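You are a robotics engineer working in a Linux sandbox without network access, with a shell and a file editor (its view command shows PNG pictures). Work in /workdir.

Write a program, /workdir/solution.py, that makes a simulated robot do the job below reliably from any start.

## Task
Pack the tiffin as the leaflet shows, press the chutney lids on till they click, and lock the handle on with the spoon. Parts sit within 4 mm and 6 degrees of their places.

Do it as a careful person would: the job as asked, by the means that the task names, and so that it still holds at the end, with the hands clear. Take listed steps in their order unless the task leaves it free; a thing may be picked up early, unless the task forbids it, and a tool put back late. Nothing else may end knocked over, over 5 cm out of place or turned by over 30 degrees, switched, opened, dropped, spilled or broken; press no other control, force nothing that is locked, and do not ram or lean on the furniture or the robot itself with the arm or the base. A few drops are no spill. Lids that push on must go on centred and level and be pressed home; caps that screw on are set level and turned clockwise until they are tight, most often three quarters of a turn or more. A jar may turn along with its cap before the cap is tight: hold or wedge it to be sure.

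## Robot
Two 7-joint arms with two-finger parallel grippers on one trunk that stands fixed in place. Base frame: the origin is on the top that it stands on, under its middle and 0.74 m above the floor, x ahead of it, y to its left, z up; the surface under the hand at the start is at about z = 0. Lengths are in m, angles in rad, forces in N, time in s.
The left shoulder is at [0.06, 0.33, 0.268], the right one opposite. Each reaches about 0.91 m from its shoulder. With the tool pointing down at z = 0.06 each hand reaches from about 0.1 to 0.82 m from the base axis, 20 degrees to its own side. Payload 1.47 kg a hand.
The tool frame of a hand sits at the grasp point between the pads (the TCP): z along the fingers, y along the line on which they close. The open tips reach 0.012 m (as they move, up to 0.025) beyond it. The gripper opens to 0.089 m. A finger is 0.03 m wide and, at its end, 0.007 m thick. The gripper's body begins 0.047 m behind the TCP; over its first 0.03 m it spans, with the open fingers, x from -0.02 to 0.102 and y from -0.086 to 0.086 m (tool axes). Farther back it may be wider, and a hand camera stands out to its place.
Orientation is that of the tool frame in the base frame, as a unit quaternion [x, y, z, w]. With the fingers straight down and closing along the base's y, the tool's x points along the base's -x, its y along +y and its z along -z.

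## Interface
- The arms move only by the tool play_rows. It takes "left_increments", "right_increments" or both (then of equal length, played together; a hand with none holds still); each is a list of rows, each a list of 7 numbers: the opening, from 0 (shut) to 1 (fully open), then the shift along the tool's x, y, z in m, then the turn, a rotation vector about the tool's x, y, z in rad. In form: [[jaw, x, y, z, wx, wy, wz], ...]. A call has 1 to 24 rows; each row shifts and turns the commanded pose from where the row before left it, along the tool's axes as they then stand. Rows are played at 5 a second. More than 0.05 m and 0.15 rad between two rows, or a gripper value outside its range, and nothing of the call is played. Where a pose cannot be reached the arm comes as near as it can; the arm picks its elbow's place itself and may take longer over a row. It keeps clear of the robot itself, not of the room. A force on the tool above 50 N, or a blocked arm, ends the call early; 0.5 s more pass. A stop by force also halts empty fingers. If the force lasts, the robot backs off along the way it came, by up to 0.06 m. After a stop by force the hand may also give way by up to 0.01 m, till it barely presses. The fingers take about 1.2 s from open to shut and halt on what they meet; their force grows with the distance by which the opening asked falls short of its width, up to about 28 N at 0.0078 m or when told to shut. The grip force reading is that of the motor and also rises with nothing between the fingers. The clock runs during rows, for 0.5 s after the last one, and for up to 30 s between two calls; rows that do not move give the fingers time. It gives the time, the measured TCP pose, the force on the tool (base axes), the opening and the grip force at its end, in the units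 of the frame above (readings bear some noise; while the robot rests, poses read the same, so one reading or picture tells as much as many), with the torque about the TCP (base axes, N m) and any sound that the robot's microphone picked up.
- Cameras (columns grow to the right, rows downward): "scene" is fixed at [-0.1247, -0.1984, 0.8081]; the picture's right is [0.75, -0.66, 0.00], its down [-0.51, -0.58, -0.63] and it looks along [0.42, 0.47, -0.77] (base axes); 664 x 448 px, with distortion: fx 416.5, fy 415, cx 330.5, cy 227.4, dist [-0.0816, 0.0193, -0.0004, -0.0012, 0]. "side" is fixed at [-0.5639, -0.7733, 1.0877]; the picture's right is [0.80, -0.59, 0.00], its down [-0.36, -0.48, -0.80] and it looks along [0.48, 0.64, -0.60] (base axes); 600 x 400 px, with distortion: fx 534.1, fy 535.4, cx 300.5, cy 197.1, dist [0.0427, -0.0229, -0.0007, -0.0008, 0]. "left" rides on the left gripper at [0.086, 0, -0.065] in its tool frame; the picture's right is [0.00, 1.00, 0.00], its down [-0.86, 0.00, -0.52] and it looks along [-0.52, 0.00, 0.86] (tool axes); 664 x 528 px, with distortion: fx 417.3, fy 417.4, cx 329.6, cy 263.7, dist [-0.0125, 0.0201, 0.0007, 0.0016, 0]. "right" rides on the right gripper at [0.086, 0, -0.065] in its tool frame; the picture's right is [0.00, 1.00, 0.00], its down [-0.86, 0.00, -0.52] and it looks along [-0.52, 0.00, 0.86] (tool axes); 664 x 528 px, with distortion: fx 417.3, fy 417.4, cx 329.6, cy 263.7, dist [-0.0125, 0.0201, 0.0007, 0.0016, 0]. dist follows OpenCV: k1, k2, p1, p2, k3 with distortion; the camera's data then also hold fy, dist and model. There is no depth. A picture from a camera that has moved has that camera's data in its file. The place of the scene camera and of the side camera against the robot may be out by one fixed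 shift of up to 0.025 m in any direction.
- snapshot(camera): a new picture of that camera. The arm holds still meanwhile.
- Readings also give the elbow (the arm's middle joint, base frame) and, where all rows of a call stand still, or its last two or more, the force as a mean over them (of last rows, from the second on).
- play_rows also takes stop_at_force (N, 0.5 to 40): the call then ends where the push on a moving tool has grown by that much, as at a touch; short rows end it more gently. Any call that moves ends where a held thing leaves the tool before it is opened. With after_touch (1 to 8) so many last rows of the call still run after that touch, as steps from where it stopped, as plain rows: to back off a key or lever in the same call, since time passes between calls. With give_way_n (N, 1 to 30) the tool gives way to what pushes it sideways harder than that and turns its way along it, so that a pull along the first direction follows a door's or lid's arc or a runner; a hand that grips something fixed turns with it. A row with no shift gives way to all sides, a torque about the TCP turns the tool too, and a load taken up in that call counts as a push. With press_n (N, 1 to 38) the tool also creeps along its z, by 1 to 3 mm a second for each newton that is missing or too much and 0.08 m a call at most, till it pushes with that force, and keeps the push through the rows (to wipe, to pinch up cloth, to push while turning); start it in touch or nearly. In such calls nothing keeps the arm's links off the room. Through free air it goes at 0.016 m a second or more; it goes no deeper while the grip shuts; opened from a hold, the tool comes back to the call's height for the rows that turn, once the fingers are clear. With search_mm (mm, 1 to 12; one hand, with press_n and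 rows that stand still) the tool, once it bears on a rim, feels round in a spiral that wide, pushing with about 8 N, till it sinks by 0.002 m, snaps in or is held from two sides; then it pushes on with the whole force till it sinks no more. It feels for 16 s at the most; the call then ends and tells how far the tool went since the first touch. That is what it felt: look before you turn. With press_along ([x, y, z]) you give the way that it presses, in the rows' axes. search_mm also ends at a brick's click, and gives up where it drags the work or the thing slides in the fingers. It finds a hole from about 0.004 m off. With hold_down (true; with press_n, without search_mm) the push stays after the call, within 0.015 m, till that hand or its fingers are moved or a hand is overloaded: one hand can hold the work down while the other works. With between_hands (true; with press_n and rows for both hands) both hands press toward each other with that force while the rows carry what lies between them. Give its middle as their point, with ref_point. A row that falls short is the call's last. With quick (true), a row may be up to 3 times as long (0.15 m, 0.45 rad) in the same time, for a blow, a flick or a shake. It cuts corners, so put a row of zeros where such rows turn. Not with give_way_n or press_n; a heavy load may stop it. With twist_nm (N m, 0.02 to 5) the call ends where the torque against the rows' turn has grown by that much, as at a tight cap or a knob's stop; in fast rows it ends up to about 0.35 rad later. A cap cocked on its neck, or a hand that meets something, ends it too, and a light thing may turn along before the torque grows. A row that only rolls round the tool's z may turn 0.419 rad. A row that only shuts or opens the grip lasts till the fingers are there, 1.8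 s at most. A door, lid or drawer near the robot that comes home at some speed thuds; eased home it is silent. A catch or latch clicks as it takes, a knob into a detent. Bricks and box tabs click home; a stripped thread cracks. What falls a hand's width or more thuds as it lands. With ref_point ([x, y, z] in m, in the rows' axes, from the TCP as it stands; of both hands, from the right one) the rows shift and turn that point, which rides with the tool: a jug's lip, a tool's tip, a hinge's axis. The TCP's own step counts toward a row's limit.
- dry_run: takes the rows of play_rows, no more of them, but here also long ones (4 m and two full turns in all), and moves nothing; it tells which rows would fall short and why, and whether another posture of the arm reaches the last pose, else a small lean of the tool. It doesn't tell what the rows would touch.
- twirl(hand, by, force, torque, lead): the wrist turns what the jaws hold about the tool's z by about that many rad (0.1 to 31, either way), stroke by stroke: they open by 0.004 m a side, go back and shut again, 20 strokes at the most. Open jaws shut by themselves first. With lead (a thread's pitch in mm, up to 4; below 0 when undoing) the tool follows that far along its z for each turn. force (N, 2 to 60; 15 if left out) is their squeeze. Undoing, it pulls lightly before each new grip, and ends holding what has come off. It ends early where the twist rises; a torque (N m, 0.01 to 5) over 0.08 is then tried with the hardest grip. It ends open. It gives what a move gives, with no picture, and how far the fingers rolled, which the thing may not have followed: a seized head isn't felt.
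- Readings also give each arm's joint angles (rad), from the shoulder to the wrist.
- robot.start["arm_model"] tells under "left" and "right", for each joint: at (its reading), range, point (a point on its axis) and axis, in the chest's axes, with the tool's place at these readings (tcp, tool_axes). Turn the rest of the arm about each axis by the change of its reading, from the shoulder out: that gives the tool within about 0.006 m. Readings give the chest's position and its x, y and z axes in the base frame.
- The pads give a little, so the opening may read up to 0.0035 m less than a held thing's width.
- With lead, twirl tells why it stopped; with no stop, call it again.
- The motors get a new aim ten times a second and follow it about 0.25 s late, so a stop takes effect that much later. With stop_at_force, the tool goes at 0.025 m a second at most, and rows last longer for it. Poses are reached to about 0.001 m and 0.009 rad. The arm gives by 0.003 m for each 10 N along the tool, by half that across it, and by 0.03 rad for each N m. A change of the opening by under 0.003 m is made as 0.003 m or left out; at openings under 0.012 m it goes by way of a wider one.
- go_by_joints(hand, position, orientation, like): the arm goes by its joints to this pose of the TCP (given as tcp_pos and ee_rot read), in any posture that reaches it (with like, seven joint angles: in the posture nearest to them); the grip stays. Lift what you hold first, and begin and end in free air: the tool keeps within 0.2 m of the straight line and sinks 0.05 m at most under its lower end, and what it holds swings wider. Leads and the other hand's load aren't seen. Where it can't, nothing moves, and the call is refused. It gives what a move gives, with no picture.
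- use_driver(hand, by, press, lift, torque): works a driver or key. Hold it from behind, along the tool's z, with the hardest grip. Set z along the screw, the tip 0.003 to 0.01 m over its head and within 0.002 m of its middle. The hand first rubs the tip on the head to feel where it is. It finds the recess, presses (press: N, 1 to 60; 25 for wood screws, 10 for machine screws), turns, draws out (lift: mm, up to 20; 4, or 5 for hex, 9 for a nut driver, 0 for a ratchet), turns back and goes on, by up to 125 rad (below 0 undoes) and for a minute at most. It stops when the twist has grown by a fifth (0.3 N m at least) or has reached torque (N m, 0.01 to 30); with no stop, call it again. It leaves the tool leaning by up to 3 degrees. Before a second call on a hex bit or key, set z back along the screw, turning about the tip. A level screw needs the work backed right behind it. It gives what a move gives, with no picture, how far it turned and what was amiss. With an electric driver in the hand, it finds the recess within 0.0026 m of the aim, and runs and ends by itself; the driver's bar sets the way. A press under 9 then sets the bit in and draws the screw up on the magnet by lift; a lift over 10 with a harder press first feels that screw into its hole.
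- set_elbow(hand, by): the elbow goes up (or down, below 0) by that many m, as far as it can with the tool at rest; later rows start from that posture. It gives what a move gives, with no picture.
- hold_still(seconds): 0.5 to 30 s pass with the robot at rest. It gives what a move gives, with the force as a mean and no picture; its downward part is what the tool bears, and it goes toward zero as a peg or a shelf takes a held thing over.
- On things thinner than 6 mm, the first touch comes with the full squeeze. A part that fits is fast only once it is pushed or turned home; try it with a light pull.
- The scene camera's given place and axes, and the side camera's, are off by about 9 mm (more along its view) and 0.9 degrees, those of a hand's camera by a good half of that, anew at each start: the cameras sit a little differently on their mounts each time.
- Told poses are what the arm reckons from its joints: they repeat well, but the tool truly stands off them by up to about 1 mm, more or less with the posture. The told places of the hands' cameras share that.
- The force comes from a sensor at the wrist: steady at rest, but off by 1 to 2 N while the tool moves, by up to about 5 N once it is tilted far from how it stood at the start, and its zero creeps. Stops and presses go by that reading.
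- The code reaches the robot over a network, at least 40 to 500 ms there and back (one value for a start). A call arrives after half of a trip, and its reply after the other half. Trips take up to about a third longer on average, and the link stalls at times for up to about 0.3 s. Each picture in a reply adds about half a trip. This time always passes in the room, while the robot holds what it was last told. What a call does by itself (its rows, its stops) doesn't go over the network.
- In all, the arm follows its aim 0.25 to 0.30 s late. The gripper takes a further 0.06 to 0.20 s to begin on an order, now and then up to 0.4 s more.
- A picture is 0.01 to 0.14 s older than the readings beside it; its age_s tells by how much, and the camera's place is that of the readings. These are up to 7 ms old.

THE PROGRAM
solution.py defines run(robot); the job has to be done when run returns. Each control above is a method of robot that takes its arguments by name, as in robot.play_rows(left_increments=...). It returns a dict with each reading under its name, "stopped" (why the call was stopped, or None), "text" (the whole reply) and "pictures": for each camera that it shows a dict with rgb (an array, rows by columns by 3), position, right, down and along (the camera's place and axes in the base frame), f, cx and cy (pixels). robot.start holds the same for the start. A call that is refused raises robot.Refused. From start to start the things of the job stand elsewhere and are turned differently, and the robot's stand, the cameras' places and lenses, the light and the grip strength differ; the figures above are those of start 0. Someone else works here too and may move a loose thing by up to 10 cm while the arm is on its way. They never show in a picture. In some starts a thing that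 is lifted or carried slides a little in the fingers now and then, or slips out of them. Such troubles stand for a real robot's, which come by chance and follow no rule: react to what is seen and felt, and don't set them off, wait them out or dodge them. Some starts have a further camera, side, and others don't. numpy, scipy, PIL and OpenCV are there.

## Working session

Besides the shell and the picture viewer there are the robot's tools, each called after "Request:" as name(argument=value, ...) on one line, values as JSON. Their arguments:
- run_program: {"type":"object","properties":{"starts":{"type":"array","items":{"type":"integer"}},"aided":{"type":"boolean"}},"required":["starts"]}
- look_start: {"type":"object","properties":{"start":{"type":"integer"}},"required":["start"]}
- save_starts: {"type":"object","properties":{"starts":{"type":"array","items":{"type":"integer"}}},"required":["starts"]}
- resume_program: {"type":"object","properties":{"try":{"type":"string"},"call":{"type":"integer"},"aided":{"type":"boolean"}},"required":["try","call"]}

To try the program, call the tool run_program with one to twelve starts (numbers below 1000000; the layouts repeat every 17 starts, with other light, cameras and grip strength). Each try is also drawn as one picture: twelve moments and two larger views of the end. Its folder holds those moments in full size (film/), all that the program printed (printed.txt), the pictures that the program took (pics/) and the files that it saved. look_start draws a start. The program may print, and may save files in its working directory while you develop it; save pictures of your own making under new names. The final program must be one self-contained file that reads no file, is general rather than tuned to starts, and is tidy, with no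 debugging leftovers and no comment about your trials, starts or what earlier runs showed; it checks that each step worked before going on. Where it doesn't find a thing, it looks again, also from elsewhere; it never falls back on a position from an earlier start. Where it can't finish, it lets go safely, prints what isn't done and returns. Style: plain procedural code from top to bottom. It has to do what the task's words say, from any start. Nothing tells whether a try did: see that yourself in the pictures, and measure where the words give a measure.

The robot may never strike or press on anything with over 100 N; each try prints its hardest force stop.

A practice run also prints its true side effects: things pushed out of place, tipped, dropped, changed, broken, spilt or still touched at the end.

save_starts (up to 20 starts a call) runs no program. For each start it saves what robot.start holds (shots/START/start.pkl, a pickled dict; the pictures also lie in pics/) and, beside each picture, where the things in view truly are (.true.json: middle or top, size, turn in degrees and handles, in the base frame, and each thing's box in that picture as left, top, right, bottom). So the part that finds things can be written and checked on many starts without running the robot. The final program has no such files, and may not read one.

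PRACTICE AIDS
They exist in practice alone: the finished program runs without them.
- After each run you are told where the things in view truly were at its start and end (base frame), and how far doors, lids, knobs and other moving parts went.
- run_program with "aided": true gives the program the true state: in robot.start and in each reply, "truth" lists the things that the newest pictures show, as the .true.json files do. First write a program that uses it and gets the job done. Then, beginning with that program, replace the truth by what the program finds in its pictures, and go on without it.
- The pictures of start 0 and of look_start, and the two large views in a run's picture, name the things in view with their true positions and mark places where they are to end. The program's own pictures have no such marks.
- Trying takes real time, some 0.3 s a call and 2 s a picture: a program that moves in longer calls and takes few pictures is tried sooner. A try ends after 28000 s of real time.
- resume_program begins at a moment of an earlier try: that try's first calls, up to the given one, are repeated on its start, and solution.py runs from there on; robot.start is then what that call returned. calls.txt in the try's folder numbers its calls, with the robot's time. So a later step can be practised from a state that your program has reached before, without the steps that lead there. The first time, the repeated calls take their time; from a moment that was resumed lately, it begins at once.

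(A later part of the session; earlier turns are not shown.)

```bash
cd /workdir && ls && wc -l src/*.py && cat src/m0_head.py src/m2_move.py
```

```text
dev
pics
runs
shots
solution.py
src
src_bak1
src_bak2
start0
t1.py
t10.py
t11.py
t12.py
t2.py
t3.py
t4.py
t5.py
t6.py
t7.py
t8.py
t9.py
   59 src/dbg.py
   77 src/m0_head.py
  216 src/m1_arm.py
   95 src/m2_move.py
  186 src/m3_pics.py
   86 src/m4_shapes.py
  184 src/m5_fit.py
   71 src/m6_look.py
  121 src/m7_parts.py
  193 src/m8_plan.py
  476 src/m9_act.py
 1764 total
"""Packs the cheela tiffin as its leaflet shows and locks the handle on with the spoon.

Poses are 4 x 4 matrices in the base frame. A part's frame sits in the middle of its
underside. The carrier's x axis runs through its two uprights, toward the spoon's bowl.
"""
import itertools

import cv2
import numpy as np
from numpy.linalg import inv as inverse
from scipy import ndimage
from scipy.optimize import least_squares
from scipy.spatial.transform import Rotation

HANDS = ("left", "right")
OTHER = {"left": "right", "right": "left"}
FULL_OPEN = 0.0888
MM = 0.001
DEG = np.pi / 180
state = {}


# ---------------------------------------------------------------- poses

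def rot_y(angle):
    c, s = np.cos(angle), np.sin(angle)
    return np.array([[c, 0, s], [0, 1, 0], [-s, 0, c]])


def rot_z(angle):
    c, s = np.cos(angle), np.sin(angle)
    return np.array([[c, -s, 0], [s, c, 0], [0, 0, 1]])


def frame(position, axes):
    result = np.eye(4)
    result[:3, :3], result[:3, 3] = axes, position
    return result


def at(x=0.0, y=0.0, z=0.0, yaw=0.0):
    return frame((x, y, z), rot_z(yaw))


def twist(six):
    """The pose given by a shift and a rotation vector."""
    return frame(six[:3], Rotation.from_rotvec(six[3:]).as_matrix())


def untwist(pose):
    return np.r_[pose[:3, 3], Rotation.from_matrix(pose[:3, :3]).as_rotvec()]


def moved(pose, points):
    return np.asarray(points) @ pose[:3, :3].T + pose[:3, 3]


def raised(pose, height):
    return at(z=height) @ pose


def yaw_of(pose):
    return np.arctan2(pose[1, 0], pose[0, 0])


def tilt_of(pose):
    return np.arccos(np.clip(pose[2, 2], -1, 1))


def apart(first, second):
    """Level distance between two poses."""
    return np.linalg.norm(first[:2, 3] - second[:2, 3])


def tool_down(x=0.0, y=0.0, z=0.0, heading=0.0, pitch=0.0):
    """A tool pose with the fingers down. The camera looks along heading; pitch swings the fingers that way."""
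    return frame((x, y, z), rot_z(heading) @ rot_y(np.pi - pitch))


# ---------------------------------------------------------------- moving

def call(name, **arguments):
    reply = getattr(state["robot"], name)(**arguments)
    state["now"].update(reply)
    state["heard"] += [line for line in reply["text"].splitlines() if line.startswith("heard")]
    if "left the tool" in (reply["stopped"] or ""):
        state["slipped at"] = tool_now(state["at work"])
    odd_lines(name, reply)  #DBG
    return reply


def joints_now(hand):
    return np.array(state["now"][hand + "_joint angles"], float)


def tool_now(hand):
    now = state["now"]
    return frame(now[hand + "_tcp_pos"], Rotation.from_quat(now[hand + "_ee_rot"]).as_matrix())


def opening_now(hand):
    return float(state["now"][hand + "_grip_width"])


def force_now(hand):
    return np.array(state["now"][hand + "_ft_force"], float)


def play(hand, rows, **more):
    """Plays rows and keeps count of the commanded pose; False if the call was stopped."""
    stopped = call("play_rows", **{hand + "_increments": [[state["jaw"][hand], *row] for row in rows]}, **more)["stopped"]
    for row in rows:
        state["aim"][hand] = state["aim"][hand] @ twist(row)
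    if stopped:
        state["aim"][hand] = tool_now(hand)
    return not stopped


def set_jaw(hand, opening):
    tries, state["jaw"][hand] = 3 * (state["jaw"][hand] != opening / FULL_OPEN), opening / FULL_OPEN
    for _ in range(tries):
        if play(hand, [[0.0] * 6] * 3):
            break


def glide(hand, goal, step=5 * MM, stop=8.0):
    """Moves the tool straight to a pose in rows of about that step; False if a push of stop newtons ends it early."""
    free = force_now(hand)
    for _ in range(12):
        start = state["aim"][hand]
        whole = untwist(inverse(start) @ goal)
        count = int(max(np.linalg.norm(whole[:3]) / step, np.linalg.norm(whole[3:]) / 0.04 + 1))
        poses = [start @ twist(whole * share) for share in np.linspace(0, 1, count + 1)[:25]]
        if not play(hand, [untwist(inverse(a) @ b).tolist() for a, b in zip(poses, poses[1:])], stop_at_force=stop):
            note("glide stop", ((tool_now(hand) - goal)[:3, 3] * 1000).round(1), force_now(hand))  #DBG
            if "row's line" in state["now"]["stopped"]:
                gone = moved(inverse(start), tool_now(hand)[:3, 3])
                state["aim"][hand] = start @ twist(whole * (gone @ whole[:3]) / (whole[:3] @ whole[:3]))
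            return False
        lag = (tool_now(hand) - poses[-1])[:3, 3]
        if np.linalg.norm(lag) > 1.9 * MM and np.linalg.norm(force_now(hand) - free) < 1.5:
            note("REBASE", (lag * 1000).round(1))  #DBG
            state["aim"][hand] = at(*lag) @ poses[-1]
        elif count <= 24:
            note("glide", (goal[:3, 3] * 1000).round(1), (untwist(inverse(goal) @ tool_now(hand)) * 1000).round(1), force_now(hand), opening_now(hand), level=2)  #DBG
            return True
    return False


def go_to_posture(hand, joints):
    tool = joint_frames(hand, joints)[7]
    try:
        reply = call("go_by_joints", hand=hand, position=tool[:3, 3].tolist(), like=joints.tolist(),
                     orientation=Rotation.from_matrix(tool[:3, :3]).as_quat().tolist())
    except state["robot"].Refused as refusal:
        note("refused", hand, joints, refusal)  #DBG
        state["refused"].append((hand, joints))
        return False
    note("go", hand, joints.round(2), np.abs(joints_now(hand) - joints).max().round(3), reply["stopped"], level=0 if reply["stopped"] else 2)  #DBG
    state["aim"][hand] = tool_now(hand) if reply["stopped"] else tool
    return not reply["stopped"]


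def travel(hand, goal, load=None, laden=None):
    """Takes the arm through free air to a posture. load names a held part; laden are balls that cover it and the hand."""
    tool_balls, around = laden if load else hand_balls(opening_now(hand)), surroundings(hand, (load,))
    for attempt in range(2):
        route = find_route(hand, joints_now(hand), goal, tool_balls, around, load not in (None, "spoon"), attempt > 0)
        note("route", hand, attempt, route and len(route), level=2 if route else 0)  #DBG
        if route and all(go_to_posture(hand, joints) for joints in route):
            return True
    return False
```

```bash
cd /workdir && cat src/m9_act.py
```

```text
# ---------------------------------------------------------------- keeping track of the parts

def hulls_of(kind, pose):
    return [moved(pose, np.vstack([ring(radius, 0), ring(radius, top)]) + (x, y, 0))
            for x, y, radius, top in SHAPES[kind]["plan"]]


def past_the_stack(part, pictures):
    """The pictures without what the stack's wall and uprights hide of a part."""
    carrier, top = state["parts"]["carrier"], top_vessel()
    uprights = [] if part is carrier else [moved(carrier["pose"], upright * MM) for upright in UPRIGHTS]
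    walls = [] if top is carrier or top is part else [(top["pose"], top["form"]["top"] - MM)]
    return [dict(masked(picture, uprights), walls=walls) for picture in pictures]


def locate(part, pictures, shift, rise=0.0):
    """A standing part's pose, or None if the pictures do not show it near its known place."""
    form, views = part["form"], past_the_stack(part, pictures)
    pose = fit(form, part["pose"], views, level_spread(form, shift, rise))
    score = edge_score(form, pose, views)
    if part["tint"] != "steel" or not part["packed"]:
        score *= min(1, 2.5 * tint_score(form, part["tint"], pose, views))
    note("track", part["name"], round(score, 2), "moved", (untwist(inverse(part["pose"]) @ pose) * 1000).round(1), "true", off_truth(part, pose), state["tag"])  #DBG
    return pose if score > 0.35 else None


def track(part, pictures, shift, rise=0.0):
    """Brings a standing part's pose up to date; False if it is not there."""
    pose = locate(part, pictures, shift, rise)
    if pose is not None:
        relocate(part, pose)
    return pose is not None


def look_at(hand, spot, distance, headings):
    """A picture of a spot from near each of some headings."""
    pictures = []
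    for wanted in headings:
        near = wanted + np.array([0, 25, -25, 50, -50, 75, -75]) * DEG
        pictures += look_from(hand, [eye_on(spot, distance + more, heading, pitch)
                                     for more, pitch in ((0, 0), (0.05, 0), (0.05, 0.25), (0.05, -0.3)) for heading in near])
    return pictures


def inspect_stack(hand):
    """Measures the carrier and what lies open in it from two sides, and searches for whatever is missing."""
    carrier, top = state["parts"]["carrier"], top_vessel()
    take_over(hand)
    for _ in range(3):
        state["tag"] = "inspect"  #DBG
        sides = sorted(yaw_of(carrier["pose"]) + np.array([90, -90]) * DEG, key=lambda side: np.cos(side - yaw_of(tool_now(hand))))
        pictures = look_at(hand, moved(carrier["pose"], (0, 0, 0.07)), 0.255, sides)
        if track(carrier, pictures, 1.5 * MM, 0.7 * MM) and (top is carrier or track(top, pictures, 1.5 * MM, 0.7 * MM)):
            break
        find_again(top, hand)
    else:
        return False
    state["measured by"] = hand
    lidded = [part["host"] for part in open_parts()]
    for part in open_parts():
        if part["name"] in lidded:
            continue
        shift, rise = (1.5 if part["tint"] == "steel" else 3) * MM, 0.7 * MM * (part["host"] != top["name"])
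        if not (track(part, pictures, shift, rise) or track(part, pictures, 7 * MM)):
            part["packed"] = False
            if not find_again(part, hand):
                return False
        elif part["kind"] == "lid":
            state["parts"][part["host"]]["pose"] = part["pose"] @ inverse(part["place"])
    return True


def find_again(part, hand):
    """Looks for a part that is not where it was: round its last place first, then all over the table."""
    last, room, carrier, top = part["pose"], state["room"], state["parts"]["carrier"], top_vessel()
    state["tag"] = "search"  #DBG
    for phase in range(3):
        if phase:
            pictures = [picture for side in (OTHER[hand], hand) for picture in survey(side, 2 * phase)]
            box = (0.0, room["front"], room["left"] - 1.15, room["left"])
        else:
            pictures = look_at(hand, last[:3, 3], 0.36, yaw_of(tool_now(hand)) + np.array([180, 60, -60]) * DEG)
            box = box_round(last, 0.14)
        levels = [(box, last[2, 3])] if part is top else [(box, floor) for floor in {0, RESTS_AT.get(part["kind"], 0)}]
        if part["tint"] != "steel":
            levels.append((box_round(top["pose"], 0.04), top["pose"][2, 3] + 6 * MM))
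        others = [other for other in known_parts((part["name"],)) if not other["packed"]] + open_parts() * (part is not top)
        views = pictures if part is top else past_the_stack(part, pictures)
        sightings = [sighting for level in levels for sighting in detect(part["kind"], part["tint"], views, *level, 6)]
        for score, pose in sorted(sightings, key=lambda sighting: -sighting[0]):
            note("search", part["name"], phase, round(score, 2), pose[:3, 3], off_truth(part, pose), level=int(score < 0.45))  #DBG
            if score > 0.45 and not overlaps(part["kind"], pose, others):
                if part is top:
                    pose = pose @ at(yaw=np.pi * (pose[:3, 0] @ last[:3, 0] < 0))
                    part, pose = carrier, pose @ inverse(last) @ carrier["pose"]
                relocate(part, pose)
                return True
    return False


# ---------------------------------------------------------------- picking up and setting down

def take_over(hand):
    state["at work"] = hand
    return park(OTHER[hand])


def reach(hand, joints):
    """Travels to a posture with an empty hand; one that cannot be reached is left out of later plans."""
    arrived = travel(hand, joints)
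    if not arrived:
        state["refused"].append((hand, joints))
    return arrived


def within_reach(hand, tools):
    """Whether the robot would let the tool glide from where it is through some poses."""
    poses = [state["aim"][hand]] + tools
    rows = [[state["jaw"][hand], *untwist(inverse(a) @ b)] for a, b in zip(poses, poses[1:])]
    possible = "fall short" not in call("dry_run", **{hand + "_increments": rows})["text"]
    if not possible:
        state["refused"].append((hand, joints_now(hand)))
    return possible


def rehearse(part, plan):
    """Goes a plan's way backward with the empty hand, so that it meets with no refusal once it holds the part."""
    hand, seat = plan["hand"], target_of(part, plan)
    route = find_route(hand, plan["over_part"], plan["over_seat"], plan["laden"], surroundings(hand, (part["name"],)),
                       part["kind"] != "spoon")
    if not route:
        note("no laden route", part["name"], level=0)  #DBG
        state["refused"] += [(hand, plan["over_part"]), (hand, plan["over_seat"])]
        return False
    plan["route"] = [plan["over_part"]] + route
    set_jaw(hand, plan["wide"])
    return (reach(hand, plan["over_seat"])
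            and within_reach(hand, [pose @ plan["tool"] for pose in way_in(part, plan["tool"], seat, plan["spot"] is None)])
            and all(reach(hand, joints) for joints in plan["route"][-2::-1])
            and within_reach(hand, [part["pose"] @ plan["pick_turn"] @ plan["tool"]]))


def target_of(part, plan):
    return (seat_of(part) if plan["spot"] is None else plan["spot"]) @ plan["seat_turn"]


def rise_to(hand, height):
    aim = state["aim"][hand]
    return glide(hand, raised(aim, max(height - aim[2, 3], 3 * MM)))


def height_of(hand, joints):
    return joint_frames(hand, joints)[7][2, 3]


def withdraw(hand, opening, joints):
    """Opens the fingers and lifts the tool to the height that it has in a posture."""
    set_jaw(hand, opening)
    rise_to(hand, height_of(hand, joints))


def squeeze(hand, plan):
    """Shuts the fingers softly, and further in small steps until they bear; False if they are not on the part then."""
    for tight in plan["tight"] - 1.6 * MM * np.arange(3 if plan["tight"] else 1):
        for opening in tight + 3.2 * MM * np.array([2, 1, 0]):
            set_jaw(hand, opening)
        note("grip", tight, opening_now(hand), state["now"][hand + "_grasp_force"], force_now(hand))  #DBG
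        if state["now"][hand + "_grasp_force"] > 1:
            break
    return abs(opening_now(hand) - plan["width"]) < 2.5 * MM


def pick_up(part, plan):
    """Looks at the part under the hand and shuts the fingers on it; False if that fails."""
    hand = plan["hand"]
    set_jaw(hand, plan["wide"])
    glide(hand, raised(part["pose"] @ plan["tool"], 0.056))
    state["tag"] = "pick " + part["name"]  #DBG
    pose = locate(part, [take_picture(hand)], (1 if part["packed"] else 4) * MM)
    if pose is None:
        part["lost"] = not part["packed"]
        return False
    if not part["packed"]:
        part["pose"] = pose
    low = part["pose"] @ plan["tool"]
    if glide(hand, raised(low, 0.035)) and not glide(hand, low, 2.5 * MM, 4):
        glide(hand, raised(tool_now(hand), 1.5 * MM))
    if (tool_now(hand) - low)[2, 3] < 3.5 * MM and squeeze(hand, plan):
        return True
    state["refused"].append((hand, plan["over_part"]))
    return False


def steady(laddu, plan):
    """Lets a laddu go just over its plate, so that it rolls onto its steady side there and not in the tin."""
    return all(pick_up(laddu, plan) and glide(plan["hand"], raised(state["aim"][plan["hand"]], 8 * MM)) for _ in range(2))


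def held_form(part, hand):
    """A part's shape in the fingers, which squash a roll."""
    form = part["form"]
    return dict(form, bodies=[form["bodies"][0] * (1, opening_now(hand) / 0.028, 1)]) if part["kind"] == "roll" else form


def fit_held(part, plan, picture):
    """The pose in the tool frame in which a picture shows a held part."""
    spread = np.multiply(PLAY_IN_GRIP.get(part["kind"], PLAY_IN_GRIP["tin"]), [MM] * 3 + [DEG] * 3)
    tool = picture["tool"]
    return inverse(tool) @ fit(held_form(part, plan["hand"]), tool @ inverse(plan["tool"]), [picture], spread, tool @ PINCH)


def measure_hold(part, plan):
    """Finds out how a part sits in the fingers and where its seat is; False if the fingers have lost it."""
    hand, form = plan["hand"], held_form(part, plan["hand"])
    state["tag"] = "hold " + part["name"]  #DBG
    picture = take_picture(hand)
    seen = fit_held(part, plan, picture)
    score, unmoved = (edge_score(form, picture["tool"] @ pose, [picture]) for pose in (seen, plan["first seen"]))
    note("hold", part["name"], round(score, 2), round(unmoved, 2), "off grip", (untwist(plan["tool"] @ seen) * 1000).round(1), "slid", (untwist(inverse(PINCH) @ seen @ inverse(plan["first seen"]) @ PINCH) * 1000).round(1), "true", off_truth(part, picture["tool"] @ inverse(plan["tool"])), opening_now(hand))  #DBG
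    if score < 0.35 or abs(opening_now(hand) - plan["width"]) > 3 * MM:
        return False
    if part["kind"] in ("spoon", "pot", "lid"):
        plan["held"] = seen
    elif unmoved < score - 0.15:
        slide = untwist(inverse(PINCH) @ seen @ inverse(plan["first seen"]) @ PINCH) * (1, 0, 1, 0, 1, 0)
        plan["held"] = PINCH @ twist(slide) @ inverse(plan["tool"] @ PINCH)
    if plan["spot"] is not None:
        return True
    host, past = state["parts"][part["host"]], [masked(picture, hulls_of(part["kind"], picture["tool"] @ seen))]
    return locate(host, past, MM) is not None if host["kind"] == "carrier" else track(host, past, 0.7 * MM)


def tool_over_seat(part, plan, height):
    """The tool pose that holds a part that far over its seat."""
    return raised(target_of(part, plan), height) @ inverse(plan["held"])


def deliver(part, plan):
    """Lifts a gripped part, carries it along the plan's route and seats it; False if it is lost or stopped on the way."""
    hand = plan["hand"]
    state["slipped at"], part["packed"], plan["held"] = None, False, inverse(plan["tool"])
    glide(hand, raised(state["aim"][hand], 6 * MM))
    plan["first seen"] = fit_held(part, plan, take_picture(hand))
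    rise_to(hand, height_of(hand, plan["over_part"]))
    if not all(travel(hand, joints, part["name"], plan["laden"]) for joints in plan["route"][1:]):
        return False
    if part["kind"] == "spoon" and plan["spot"] is None:
        return thread_spoon(part, plan)
    for _ in range(2):
        if lower(part, plan):
            return True
        rise_to(hand, height_of(hand, plan["over_seat"]))
    return False


def put_back(part, plan):
    """Returns a part that could not be seated to where it was taken from, or else sets it down where the hand is."""
    hand, slipped_at = plan["hand"], state["slipped at"]
    if opening_now(hand) > plan["width"] - 3 * MM:
        back = dict(plan, spot=part["pose"], seat_turn=at())
        if travel(hand, plan["over_part"], part["name"], plan["laden"]) and glide(hand, tool_over_seat(part, back, 0.04)):
            set_down(part, back)
        else:
            glide(hand, raised(state["aim"][hand], 0.02 - state["aim"][hand][2, 3]), 2.5 * MM, 3)
    if slipped_at is not None:
        part["pose"] = at(*(slipped_at @ plan["held"])[:2, 3])
    part["lost"] = True
    withdraw(hand, plan["loose"], plan["over_part"])


def set_down(part, plan):
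    """Feels a held part down onto its seat; where it catches on the way, it is tried again a little to each side."""
    hand, final = plan["hand"], plan["spot"] is None
    drop = drop_of(part, plan["tool"]) * final
    low, lead = tool_over_seat(part, plan, drop), np.zeros(2)
    for aside in HOPS:
        start = (state["aim"][hand] - low)[2, 3]
        for height in [start - 3 * MM, start - 6 * MM] + [near for near in (0.016, 0.013, 0.010) if near < start - 8 * MM]:
            if not glide(hand, at(*(aside + lead), height) @ low, 2.5 * MM, 3):
                break
            # The arm stops a little beside its aim, so the aim is made to lead by as much.
            lead += 0.6 * (aside + (low - tool_now(hand))[:2, 3])
        else:
            glide(hand, at(*(aside + lead), 0 if drop else -3.5 * MM) @ low, 0.6 * MM, 2)
        short = (tool_now(hand) - low)[2, 3]
        note("lowered", part["name"], (aside * 1000).round(1), round(short * 1000, 1), "at", ((tool_now(hand) - low)[:2, 3] * 1000).round(1), "lead", (lead * 1000).round(1), force_now(hand), state["now"][hand + "_torque"])  #DBG
        if short < (9 if not final else 4.5 if part["kind"] == "lid" else 2.8) * MM:
            return True
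        glide(hand, raised(state["aim"][hand], 9 * MM))
    return False


def lower(part, plan):
    """Lowers a held part onto its seat; False if it is lost or stopped on the way."""
    hand = plan["hand"]
    height = (state["aim"][hand] - tool_over_seat(part, plan, 0))[2, 3]
    for height in [height] + [0.047] * bool(part["tint"] != "steel" and height > 0.06):
        if not (glide(hand, tool_over_seat(part, plan, height)) and measure_hold(part, plan)
                and glide(hand, tool_over_seat(part, plan, height))):
            return False
    return set_down(part, plan)


def offset_of(part):
    """The level way from a packed part to its seat; for a lid, that of its pot."""
    part = state["parts"][part["host"]] if part["kind"] == "lid" else part
    return (seat_of(part) - part["pose"])[:2, 3]


def move_part(part, plan):
    """Carries a plan out. What is packed already is only shifted, except for a lid that has not clicked."""
    hand = plan["hand"]
    part["pose"] = part["pose"] @ plan["pick_turn"]
    if not ((part["kind"] != "laddu" or part["packed"] or steady(part, plan)) and pick_up(part, plan)):
        withdraw(hand, plan["wide"], plan["over_part"])
        return False
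    if part["packed"] and (part["kind"] != "lid" or part["clicked"]):
        glide(hand, at(*offset_of(part), 0.7 * MM) @ tool_now(hand), 0.7 * MM, 2.5)
    elif not deliver(part, plan):
        state["tag"] = "failed"; take_picture(plan["hand"]); note("FAILED", part["name"], off_truth(part, seat_of(part)), level=0)  #DBG
        put_back(part, plan)
        return False
    withdraw(hand, plan["loose"], plan["over_seat"])
    part.update(pose=target_of(part, dict(plan, seat_turn=at())), packed=plan["spot"] is None)
    return True


def is_seated(part):
    """Whether a part is packed and needs no setting right."""
    if not part["packed"] or (part["kind"] == "lid" and not part["clicked"]):
        return False
    movable = part["kind"] in ("pot", "lid", "laddu", "spoon") and part["name"] not in [other["host"] for other in open_parts()]
    return not movable or np.linalg.norm(offset_of(part)) < part["play"]


def try_to_seat(part):
    """Makes one attempt at taking a part to its place; False if there is no way left to try."""
    for _ in range(20):
        plan = make_plan(part, seat_of(part))
        if not part["packed"] and (plan["cost"] == np.inf or len(state["refused"]) > 8):
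            plan = min(plan, plan_relay(part), key=lambda choice: choice["cost"])
        note("plan", part["name"], round(plan["cost"], 1), plan.get("hand"), plan.get("over_part"), plan.get("over_seat"), plan.get("spot") is not None)  #DBG
        if plan["cost"] == np.inf:
            break
        if state["measured by"] != plan["hand"] and plan["spot"] is None:
            if not inspect_stack(plan["hand"]):
                break
        elif take_over(plan["hand"]) and rehearse(part, plan):
            state["heard"] = []
            if move_part(part, plan) and part["packed"] and part["kind"] == "lid" and not part["clicked"]:
                part["clicked"] = any(clicked() or press_home(part) for _ in range(3))
            return True
    return False


def clicked():
    return any("snap" in sound or "click" in sound for sound in state["heard"])


def press_home(lid):
    """Presses on a lid with shut fingers, harder step by step, until it clicks."""
    plan = plan_press(lid)
    if plan["cost"] == np.inf:
        return False
    hand = plan["hand"]
    take_over(hand)
    set_jaw(hand, 0)
    if not reach(hand, plan["over"]):
        return False
    height = state["aim"][hand][2, 3]
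    if glide(hand, raised(plan["low"], 6 * MM), 2.5 * MM, 5):
        glide(hand, raised(plan["low"], -3 * MM), 0.6 * MM, 2.5)
        touch, here, free, give = state["aim"][hand], tool_now(hand), force_now(hand), np.zeros(2)
        note("touch", ((here - plan["low"])[:3, 3] * 1000).round(1), tilt_of(plan["low"]))  #DBG
        for _ in range(18):
            drift, push = (tool_now(hand) - here)[:3, 3], force_now(hand) - free
            note("press", push, (drift * 1000).round(1), (untwist(inverse(here) @ tool_now(hand))[3:] / DEG).round(1))  #DBG
            if clicked() or push[2] > 39 or drift[2] < -5 * MM:
                break
            # The loaded arm bends sideways as well; the aim leads against that, so that the pot is not dragged.
            error = drift[:2] - 0.15 * MM * push[:2]
            give += 0.4 * error
            aim = state["aim"][hand]
            if not play(hand, [untwist(inverse(aim) @ at(*(-give - 0.7 * error), -2.3 * MM) @ aim).tolist()]):
                break
        back = untwist(inverse(state["aim"][hand]) @ raised(touch, 3 * MM))
        play(hand, [(back / 8).tolist()] * 8)
    rise_to(hand, height)
    return clicked()


def thread_spoon(part, plan):
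    """Slides the held spoon through both uprights; where its tip butts, it is tried a little higher or lower."""
    def tool_at(out, up=1.5 * MM):
        return seat_of(part) @ at(out, 0, up) @ inverse(plan["held"])

    hand = plan["hand"]
    for out in (SPOON_RUN, SPOON_RUN - 4 * MM):
        if not (glide(hand, tool_at(out, 12 * MM), stop=3) and measure_hold(part, plan)):
            return False
    for face in (0.0645, -0.0615):
        out, measured = face + 0.094 - part["place"][0, 3], plan["held"]
        for droop, swerve in [(0.3, 0), (1.8, 0), (-1.2, 0), (3.3, 0), (-2.7, 0), (4.8, 0), (6.3, 0), (2, 3), (2, -3)]:
            plan["held"] = measured @ BOWL @ twist(np.array([0, 0, 0, 0, -droop, swerve]) / 167) @ inverse(BOWL)
            glide(hand, tool_at(out + 3 * MM), 4 * MM, 4)
            through = glide(hand, tool_at(out - 9 * MM), 0.8 * MM, 1.5)
            note("poke", face, droop, swerve, through, force_now(hand), off_truth(part, tool_now(hand) @ plan["held"]))  #DBG
            if through:
                break
            glide(hand, at(*seat_of(part)[:3, 0] * 6 * MM) @ state["aim"][hand])
        else:
            glide(hand, tool_at(SPOON_RUN + 4 * MM))
            return False
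    glide(hand, tool_at(0, 0.5 * MM), MM, 2)
    return True


def pack(part):
    """Takes a part to its place and sees to it that it, and all else that lies open in the carrier, sits right."""
    state["refused"] = []
    for _ in range(16):
        amiss = next((other for other in [part] + open_parts() if not is_seated(other)), None)
        if amiss is None:
            return True
        play = amiss["play"]
        amiss["play"] = min(play + 0.3 * MM * amiss["packed"], TOLERANCE)
        if not try_to_seat(amiss):
            if play == TOLERANCE:
                break
            amiss["play"] = TOLERANCE
            note("no way", amiss["name"], level=-1)  #DBG
        elif (amiss.pop("lost", False) and not find_again(amiss, state["at work"])) or not inspect_stack(state["at work"]):
            break
        note(amiss["name"], state["at work"][0], "seen", (untwist(inverse(seat_of(amiss)) @ amiss["pose"]) * 1000).round(1)[:3], "true", true_in_carrier(amiss), level=0)  #DBG
    return False


def choose_spoon_side():
    """Turns the carrier's frame so that the spoon goes in from the end that is easier to reach."""
    parts = state["parts"]
    carrier, spoon, costs = parts["carrier"], parts["spoon"], []
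    state["parts"] = {"carrier": carrier, "spoon": spoon}
    for _ in range(2):
        carrier["pose"] = carrier["pose"] @ at(yaw=np.pi)
        cost = make_plan(spoon, seat_of(spoon))["cost"]
        costs.append((cost if cost < np.inf else 10 + plan_relay(spoon)["cost"], carrier["pose"]))
    carrier["pose"] = min(costs, key=lambda pair: pair[0])[1]
    state["parts"] = parts


def run(robot):
    state.clear()
    state.update({"robot": robot, "now": dict(robot.start), "refused": [], "at work": "right", "measured by": None,
                  "mount": dict.fromkeys(HANDS, np.zeros(6)), "balance": dict.fromkeys(HANDS, np.ones(3)),
                  "jaw": dict.fromkeys(HANDS, 1.0), "heard": [], "chance": np.random.default_rng(0)})
    state["aim"] = {hand: tool_now(hand) for hand in HANDS}
    state["parts"] = {name: {"name": name, "kind": kind, "tint": tint, "form": SHAPES[kind], "host": host,
                             "place": at(*np.multiply(place, MM)), "pose": None, "packed": kind == "carrier",
                             "clicked": False, "play": 1.8 * MM}
                      for name, kind, tint, host, place in LEAFLET}
    pictures = look_round_the_room()
    for phase in range(3):
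        for hand in HANDS:
            pictures += survey(hand, phase)
            calibrate(hand, pictures)
        if find_parts(pictures):
            break
    posts = posts_of_things(())
    state["room"].update(bare=measure_room(pictures)["bare"], clutter=(posts[:, 1] - posts[:, 2]).min() - 0.13)
    choose_spoon_side()
    for part in list(state["parts"].values())[1:]:
        if not pack(part):
            print("Not done:", part["name"])
            break
```

```bash
cd /workdir && cat src/m8_plan.py src/m7_parts.py
```

```text
# ---------------------------------------------------------------- choosing grips

def grip(tools, wide, tight, width, loose, lowest=0.0):
    """How a kind of part is handled (lengths in mm).

    tools: tool poses in the part's frame; wide, tight, loose: the openings with which it is approached, held
    and let go; width: what the jaws read on it; lowest: how high the dividers keep the TCP over its seat.
    """
    return {"tools": tools, "wide": wide * MM, "tight": tight * MM, "width": width * MM, "loose": loose * MM,
            "lowest": lowest * MM}


def rim_grips(height):
    return [at(yaw=turn * DEG) @ tool_down(0, 57.35 * MM, height * MM, heading)
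            for turn in (0, 15, -15, 30, -30) for heading in (0, np.pi)]


def middle_grips(height, shifts, pitch=0):
    """Grips across a part's middle, shifted along the pads, and pitched about the fingertips."""
    return [tool_down(0, 0, (height - 24) * MM, 0, pitch * DEG) @ at(shift * MM, 0, -24 * MM) for shift in shifts]


BOWL = at(73 * MM, 0, 4.5 * MM)
GRIPS = {
    "two-part tin": grip(rim_grips(53), 25, 0, 4.4, 16),
    "four-part tin": grip(rim_grips(53), 25, 0, 4.4, 16),
    "cover": grip(rim_grips(35.5), 22, 0, 4.4, 14),
    "handle": grip([tool_down(0, 0, 56 * MM, np.pi / 2)], 36, 0, 13.6, 26),
    "spoon": grip([BOWL @ tool_down(heading=np.pi, pitch=pitch * DEG) @ at(-along * MM, 0, -depth * MM)
                   for pitch, along, depth in ((18, 0, 16), (35, 0, 16), (18, 11.5, 22))], 42, 18, 27.6, 36),
    "roll": grip(middle_grips(33.5, (0, -8, 8)), 42, 25.3, 24.6, 31, lowest=44.2),
    "laddu": grip(middle_grips(38, (8, -8, 10, -10)), 48, 29.6, 31.2, 35.5, lowest=44.2),
    "packed laddu": grip(middle_grips(44.2, (6, -6, 10, -10)), 32.5, 25.6, 26, 32),
    "packed pot": grip(middle_grips(44.5, (-2, 2)), 44, 34.5, 38.8, 44),
    "pot": grip(middle_grips(38, (-2, 2)) + middle_grips(39, (-5, 0), 12), 54, 34.5, 38.3, 44),
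    "lid": grip(middle_grips(26.5, (-3, 3)) + middle_grips(27, (-7, -3), 12), 58, 38, 44.8, 50),
}
SPOON_RUN = 0.152
# The middle of the pads, and how far (mm, degrees) a held part may lie off its planned pose about that.
PINCH = at(z=0.015)
PLAY_IN_GRIP = {"tin": (2, 1, 1, 1, 2, 1), "laddu": (2, 1, 1, 0, 0, 0), "roll": (2, 1, 1, 0, 2, 1), "pot": (2, 1, 0.7, 0.3, 1, 0),
                "lid": (2, 1, 0.7, 0.3, 1, 0), "spoon": (0.6, 0.3, 0.2, 0.3, 1, 1)}
HOPS = [MM * radius * np.array([np.cos(angle), np.sin(angle)]) for radius, count in ((0, 1), (1, 7), (2, 11))
        for angle in np.arange(count) * 4 * np.pi / count]


def slab(x_from, x_to, y_from, y_to, z):
    """Points 3 mm apart or less all over a level rectangle that is given in mm."""
    sides = [np.linspace(low, high, int((high - low) / 3) + 2) for low, high in ((x_from, x_to), (y_from, y_to))]
    return np.array(list(itertools.product(*sides, [z]))) * MM


def grips_of(part):
    return GRIPS.get("packed " * part["packed"] + part["kind"], GRIPS[part["kind"]])


def hand_points(opening):
    """Points all over the underside of the gripper and its camera, in the tool frame."""
    half, tip = opening / 2 / MM, tip_reach(opening) / MM
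    links = slab(-9, 9, half + 14, half + 50, tip)
    links[:, 2] -= np.interp(links[:, 1] / MM - half, (13, 19.5, 33, 50), (33, 43, 55, 72)) * MM
    corners = np.array(list(itertools.product((-15, 15), [half + 7], tip - np.arange(0, 45, 3)))) * MM
    finger = np.vstack([slab(-15, 15, half, half + 7, tip), slab(-9, 9, half + 7, half + 13, tip - 10), corners, links])
    return np.vstack([finger, finger * (1, -1, 1), slab(-23, 32, -51, 51, -47), slab(72, 106, -12, 12, -65),
                      slab(32, 72, -5, 5, -80), slab(-55, -23, -16, 16, -80), ring(45, -100) * MM])


def crowding(points, ignore):
    """A cost for how tight it is for a hand whose underside has these points; infinite if it does not fit."""
    near = [part for part in known_parts(ignore) if np.linalg.norm(part["pose"][:2, 3] - points[0, :2]) < 0.25]
    gap = min([gap_to_part(part, points) for part in near] + [0.02])
    if min(gap, points[:, 2].min()) < 0.7 * MM:
        return np.inf
    room = state["room"]
    covered = sample(np.float32(~room["bare"]), (points[:, :2] - ROOM_BOX[::2]) / ROOM_STEP)
    unsure = (points[:, 2] < 0.02) * 3 + (points[:, 1] < room["clutter"] + 0.13) * (points[:, 2] < 0.19)
    return 0.004 / gap + (covered * unsure).sum() / 400


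def turns_of(part, step):
    """The turns about its own upright after which a part is the same; a round part turns in steps."""
    return [at(yaw=yaw) for yaw in np.arange(0, 2 * np.pi - 0.01, part["form"]["period"] or step)]


def drop_of(part, tool):
    """How far over its seat a part has to be let go."""
    return max(grips_of(part)["lowest"] - tool[2, 3], 0)


def way_in(part, tool, seat, final):
    """The poses of a part from where it sets out for a seat to where it is let go."""
    if not final:
        return [raised(seat, 0.06), seat]
    if part["kind"] == "spoon":
        return [seat @ at(SPOON_RUN + 0.004, 0, 0.015), seat @ at(SPOON_RUN), seat]
    return [raised(seat, UPRIGHT_TOP + 0.012 - seat[2, 3]), raised(seat, drop_of(part, tool))]


def pick_options(part, tool):
    """Ways (cost, turn of the part, tool poses) to take a part with a grip."""
    points, options = hand_points(grips_of(part)["wide"]), []
    for turn in turns_of(part, 15 * DEG):
        low = part["pose"] @ turn @ tool
        cost = crowding(moved(low, points), (part["name"],))
        if part["packed"] and part["kind"] == "laddu":
            cost += 400 * abs(low[:3, 0] @ (seat_of(part) - part["pose"])[:3, 3])
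        options.append((cost + 0.5, turn, [raised(low, 0.06), low]))
        options.append((cost, turn, [raised(low, max(0.06, UPRIGHT_TOP + 0.012 - part["pose"][2, 3])), low]))
    return options


def place_options(part, tool, seat, final):
    """Ways (cost, turn of the seat, tool poses) to set a part down with a grip."""
    points, options = hand_points(grips_of(part)["loose"]), []
    for turn in turns_of(part, (3 if final else 15) * DEG):
        tools = [pose @ tool for pose in way_in(part, tool, seat @ turn, final)]
        cost = 0 if part["kind"] == "spoon" else crowding(moved(tools[-1], points), (part["name"],))
        options.append((cost, turn, tools))
    return options


def best_approach(hand, stance, options, tool_balls, ignore, limit):
    """The cheapest option that an arm can do for less than limit: (cost, turn, first posture)."""
    around = surroundings(hand, ignore, state["parked"][OTHER[hand]])
    best = (np.inf, None, None)
    for cost, turn, tools in sorted(options, key=lambda option: option[0]):
        if cost >= min(limit, best[0]):
            break
        for effort, joints in postures(hand, stance, tools, tool_balls, (around[0], around[1][:0])):
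            if cost + effort < best[0] and clearance(hand, joints, tool_balls, around) > 4 * MM:
                best = (cost + effort, turn, joints)
    return best


def preference(hand, stance):
    return 0.3 * (hand != state["at work"]) + 1.5 * (stance != STANCES[0])


def make_plan(part, seat, final=True):
    """The hand and the grip with which a part is best taken to a seat; the cost is infinite if there is none."""
    style, name, best = grips_of(part), part["name"], {"cost": np.inf}
    for index, tool in enumerate(style["tools"]):
        picks, places = pick_options(part, tool), place_options(part, tool, seat, final)
        laden = np.vstack([hand_balls(style["width"]), part_balls(name, inverse(tool))])
        for stance, hand in itertools.product(STANCES, HANDS):
            cost = 0.25 * (index // 2) + preference(hand, stance)
            place = best_approach(hand, stance, places, laden, (name,), best["cost"] - cost)
            pick = best_approach(hand, stance, picks, hand_balls(style["wide"]), (), min(99, best["cost"]) - cost - place[0])
            if cost + place[0] + pick[0] < best["cost"]:
                best = dict(style, cost=cost + place[0] + pick[0], hand=hand, tool=tool, laden=laden, spot=None if final else seat,
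                            pick_turn=pick[1], over_part=pick[2], seat_turn=place[1], over_seat=place[2])
    return best


def plan_press(lid):
    """The hand, the tool pose and the posture over it with which shut fingers best press on a lid's middle."""
    best = {"cost": np.inf}
    for pitch, shift in ((0, 0), (12, -15)):
        tool = tool_down(z=lid["form"]["top"], pitch=pitch * DEG) @ at(shift * MM, 0, -tip_reach(0))
        lows = [lid["pose"] @ turn @ tool for turn in turns_of(lid, 6 * DEG)]
        options = [(crowding(moved(low, hand_points(0)), (lid["name"], lid["host"])) + 0.1 * pitch, low,
                    [raised(low, UPRIGHT_TOP + 0.04 - low[2, 3]), low]) for low in lows]
        for stance, hand in itertools.product(STANCES, HANDS):
            bias = preference(hand, stance)
            cost, low, joints = best_approach(hand, stance, options, hand_balls(0), (), best["cost"] - bias)
            if cost + bias < best["cost"]:
                best = {"cost": cost + bias, "hand": hand, "low": low, "over": joints}
    return best


def plan_relay(part):
    """A plan that sets a part down on a free spot from which it can be taken to its seat."""
    room, middle = state["room"], state["parts"]["carrier"]["pose"]
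    free = np.float32(ndimage.distance_transform_edt(room["bare"]) * ROOM_STEP)
    spots = [at(x, y, 0, yaw) for x in np.arange(0.2, 0.5, 0.04) for y in np.arange(-0.2, 0.45, 0.04)
             for yaw in np.arange(0, part["form"]["period"] + 0.01, np.pi / 4)]
    others, tried, best = posts_of_things((part["name"],)) * (1, 1, 1, 0), [part["pose"]], {"cost": np.inf}
    for spot in sorted(spots, key=lambda spot: apart(spot, at(0.4, middle[1, 3] / 2))):
        posts = posts_of(part["kind"], spot) * (1, 1, 1, 0)
        gap = min((sample(free, (posts[:, :2] - ROOM_BOX[::2]) / ROOM_STEP) - posts[:, 2]).min(),
                  gap_between(posts[:, [0, 1, 3, 2]], others[:, [0, 1, 3, 2]]))
        if gap < 0.015 or any(apart(spot, other) < 0.05 and abs(yaw_of(spot) - yaw_of(other)) < 0.1 for other in tried):
            continue
        tried.append(spot)
        onward = make_plan(dict(part, pose=spot), seat_of(part))["cost"]
        plan = make_plan(part, spot, final=False) if onward < best["cost"] else best
        if plan["cost"] + onward < best["cost"]:
            best = dict(plan, cost=plan["cost"] + onward)
        if len(tried) >= (4 if best["cost"] < np.inf else 30):
            break
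    return best


# ---------------------------------------------------------------- the parts and their places

# In the leaflet's order: name, kind, tint, the part that it goes onto, and its place on that in mm.
LEAFLET = (
    ("carrier", "carrier", "steel", "carrier", (0, 0, 0)),
    ("lower tin", "two-part tin", "steel", "carrier", (0, 0, 4)),
    ("first roll", "roll", "yellow", "lower tin", (0, 19, 6)),
    ("second roll", "roll", "yellow", "lower tin", (0, -19, 6)),
    ("middle tin", "two-part tin", "steel", "carrier", (0, 0, 48)),
    ("red pot", "pot", "red", "middle tin", (0, 28.5, 6)),
    ("green pot", "pot", "green", "middle tin", (0, -28.5, 6)),
    ("red lid", "lid", "red", "red pot", (0, 0, 21)),
    ("green lid", "lid", "green", "green pot", (0, 0, 21)),
    ("upper tin", "four-part tin", "steel", "carrier", (0, 0, 92)),
    ("first laddu", "laddu", "orange", "upper tin", (22, 22, 6)),
    ("second laddu", "laddu", "orange", "upper tin", (-22, -22, 6)),
    ("third laddu", "laddu", "orange", "upper tin", (-22, 22, 6)),
    ("fourth laddu", "laddu", "orange", "upper tin", (22, -22, 6)),
    ("cover", "cover", "steel", "carrier", (0, 0, 136)),
    ("handle", "handle", "steel", "carrier", (0, 0, 154)),
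    ("spoon", "spoon", "steel", "carrier", (15.7, 0, 157.6)),
)
RESTS_AT = {"roll": 4 * MM, "laddu": 4 * MM, "spoon": 16 * MM}
VESSELS = ("two-part tin", "four-part tin", "cover")
UPRIGHT_TOP = 179 * MM
TOLERANCE = 4 * MM


def posts_of(kind, pose):
    """Upright cylinders (x, y, radius, top) that cover a part."""
    plan = SHAPES[kind]["plan"]
    if kind == "carrier":
        plan = np.vstack([plan, list(itertools.product((0.063, -0.063), (0.005, -0.005), [0.005], [UPRIGHT_TOP]))])
    return np.insert(moved(pose, plan[:, [0, 1, 3]]), 2, plan[:, 2], axis=1)


def known_parts(ignore=()):
    return [part for name, part in state["parts"].items() if name not in ignore and part["pose"] is not None]


def posts_of_things(ignore):
    return np.vstack([np.zeros((0, 4))] + [posts_of(part["kind"], part["pose"]) for part in known_parts(ignore)])


def part_balls(name, pose):
    """Small balls that cover the underside and the upper edges of a part."""
    points = np.vstack([ring(max(radius * share - 4 * MM, MM), z)[::4 if radius * share > 0.05 else 12] + (x, y, 0)
                        for x, y, radius, top in state["parts"][name]["form"]["plan"]
                        for share, z in [(1, 4 * MM)] + [(0.5, 4 * MM)] * int(radius > 0.03) + [(1, top)] * int(top > 0.04)])
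    return np.c_[moved(pose, points), np.full(len(points), 5 * MM)]


def gap_to_part(part, points):
    """How near some points come to a part. Room above it counts threefold."""
    x, y, z = moved(inverse(part["pose"]), points).T
    kind, plan, radius = part["kind"], part["form"]["plan"], np.hypot(x, y)
    above = 3 * (z - part["form"]["top"])
    if kind in VESSELS:
        gaps = [(abs(radius - 58.5 * MM) - 1.5 * MM, above), (abs(abs(x) - 64 * MM) - 4 * MM, abs(y) - 12 * MM, above)]
        dividers = {"two-part tin": [y], "four-part tin": [x, y], "cover": []}[kind]
        gaps += [(abs(across) - MM, radius - 57 * MM, 3 * (z - 24.5 * MM)) for across in dividers]
    elif kind == "laddu":
        gaps = [(np.hypot(radius, np.maximum(z - 14.5 * MM, 0)) - 16.3 * MM,)]
    else:
        gaps = [(np.hypot(x - post[0], y - post[1]) - post[2], 3 * (z - post[3])) for post in plan]
    if kind == "carrier":
        gaps.append((abs(abs(x) - 63 * MM) - 1.5 * MM, abs(y) - 9 * MM, z - UPRIGHT_TOP))
    return min(np.max(sides, axis=0).min() for sides in gaps)


def overlaps(kind, pose, others):
    """Whether a part in this pose would share its room with one of the others."""
    mine, low = posts_of(kind, pose), pose[2, 3]
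    for other in others:
        posts = posts_of(other["kind"], other["pose"])
        reach = mine[:, None, 2] + posts[:, 2] - np.linalg.norm(mine[:, None, :2] - posts[:, :2], axis=2)
        if reach.max() > 12 * MM and abs(low - other["pose"][2, 3]) < 0.03:
            return True
    return False


def find_parts(pictures):
    """Gives each part the best sighting that is left for it, the plainest first."""
    parts, room = state["parts"].values(), state["room"]
    looks = [(part["kind"], part["tint"]) for part in parts]
    box = (0.03, room["front"], room["left"] - 1.1, room["left"])
    sightings = [(score, pose, look) for look in dict.fromkeys(looks)
                 for score, pose in detect(*look, pictures, box, RESTS_AT.get(look[0], 0), looks.count(look) + 3)]
    for part in parts:
        part["pose"] = None
    for score, pose, look in sorted(sightings, key=lambda sighting: -sighting[0]):
        wanting = [part for part in parts if part["pose"] is None and (part["kind"], part["tint"]) == look]
        if wanting and score > 0.42 and not overlaps(look[0], pose, known_parts()):
            wanting[0]["pose"] = pose
            note("found", wanting[0]["name"], round(score, 2), pose[:3, 3], round(yaw_of(pose) / DEG, 1), level=2)  #DBG
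    return len(known_parts()) == len(parts)


def seat_of(part):
    return state["parts"][part["host"]]["pose"] @ part["place"]


def top_vessel():
    """The tin or cover that was last put into the carrier, or else the carrier."""
    return [part for part in state["parts"].values() if part["packed"] and part["kind"] in VESSELS + ("carrier",)][-1]


def open_parts():
    """The packed parts that no tin covers yet."""
    names = list(state["parts"])
    return [state["parts"][name] for name in names[names.index(top_vessel()["name"]) + 1:] if state["parts"][name]["packed"]]


def relocate(part, pose):
    """Notes a part's new pose; what is packed onto it goes along."""
    change, part["pose"] = pose @ inverse(part["pose"]), pose
    for other in state["parts"].values():
        if other["packed"] and other["host"] == part["name"] and other is not part:
            relocate(other, change @ other["pose"])
```

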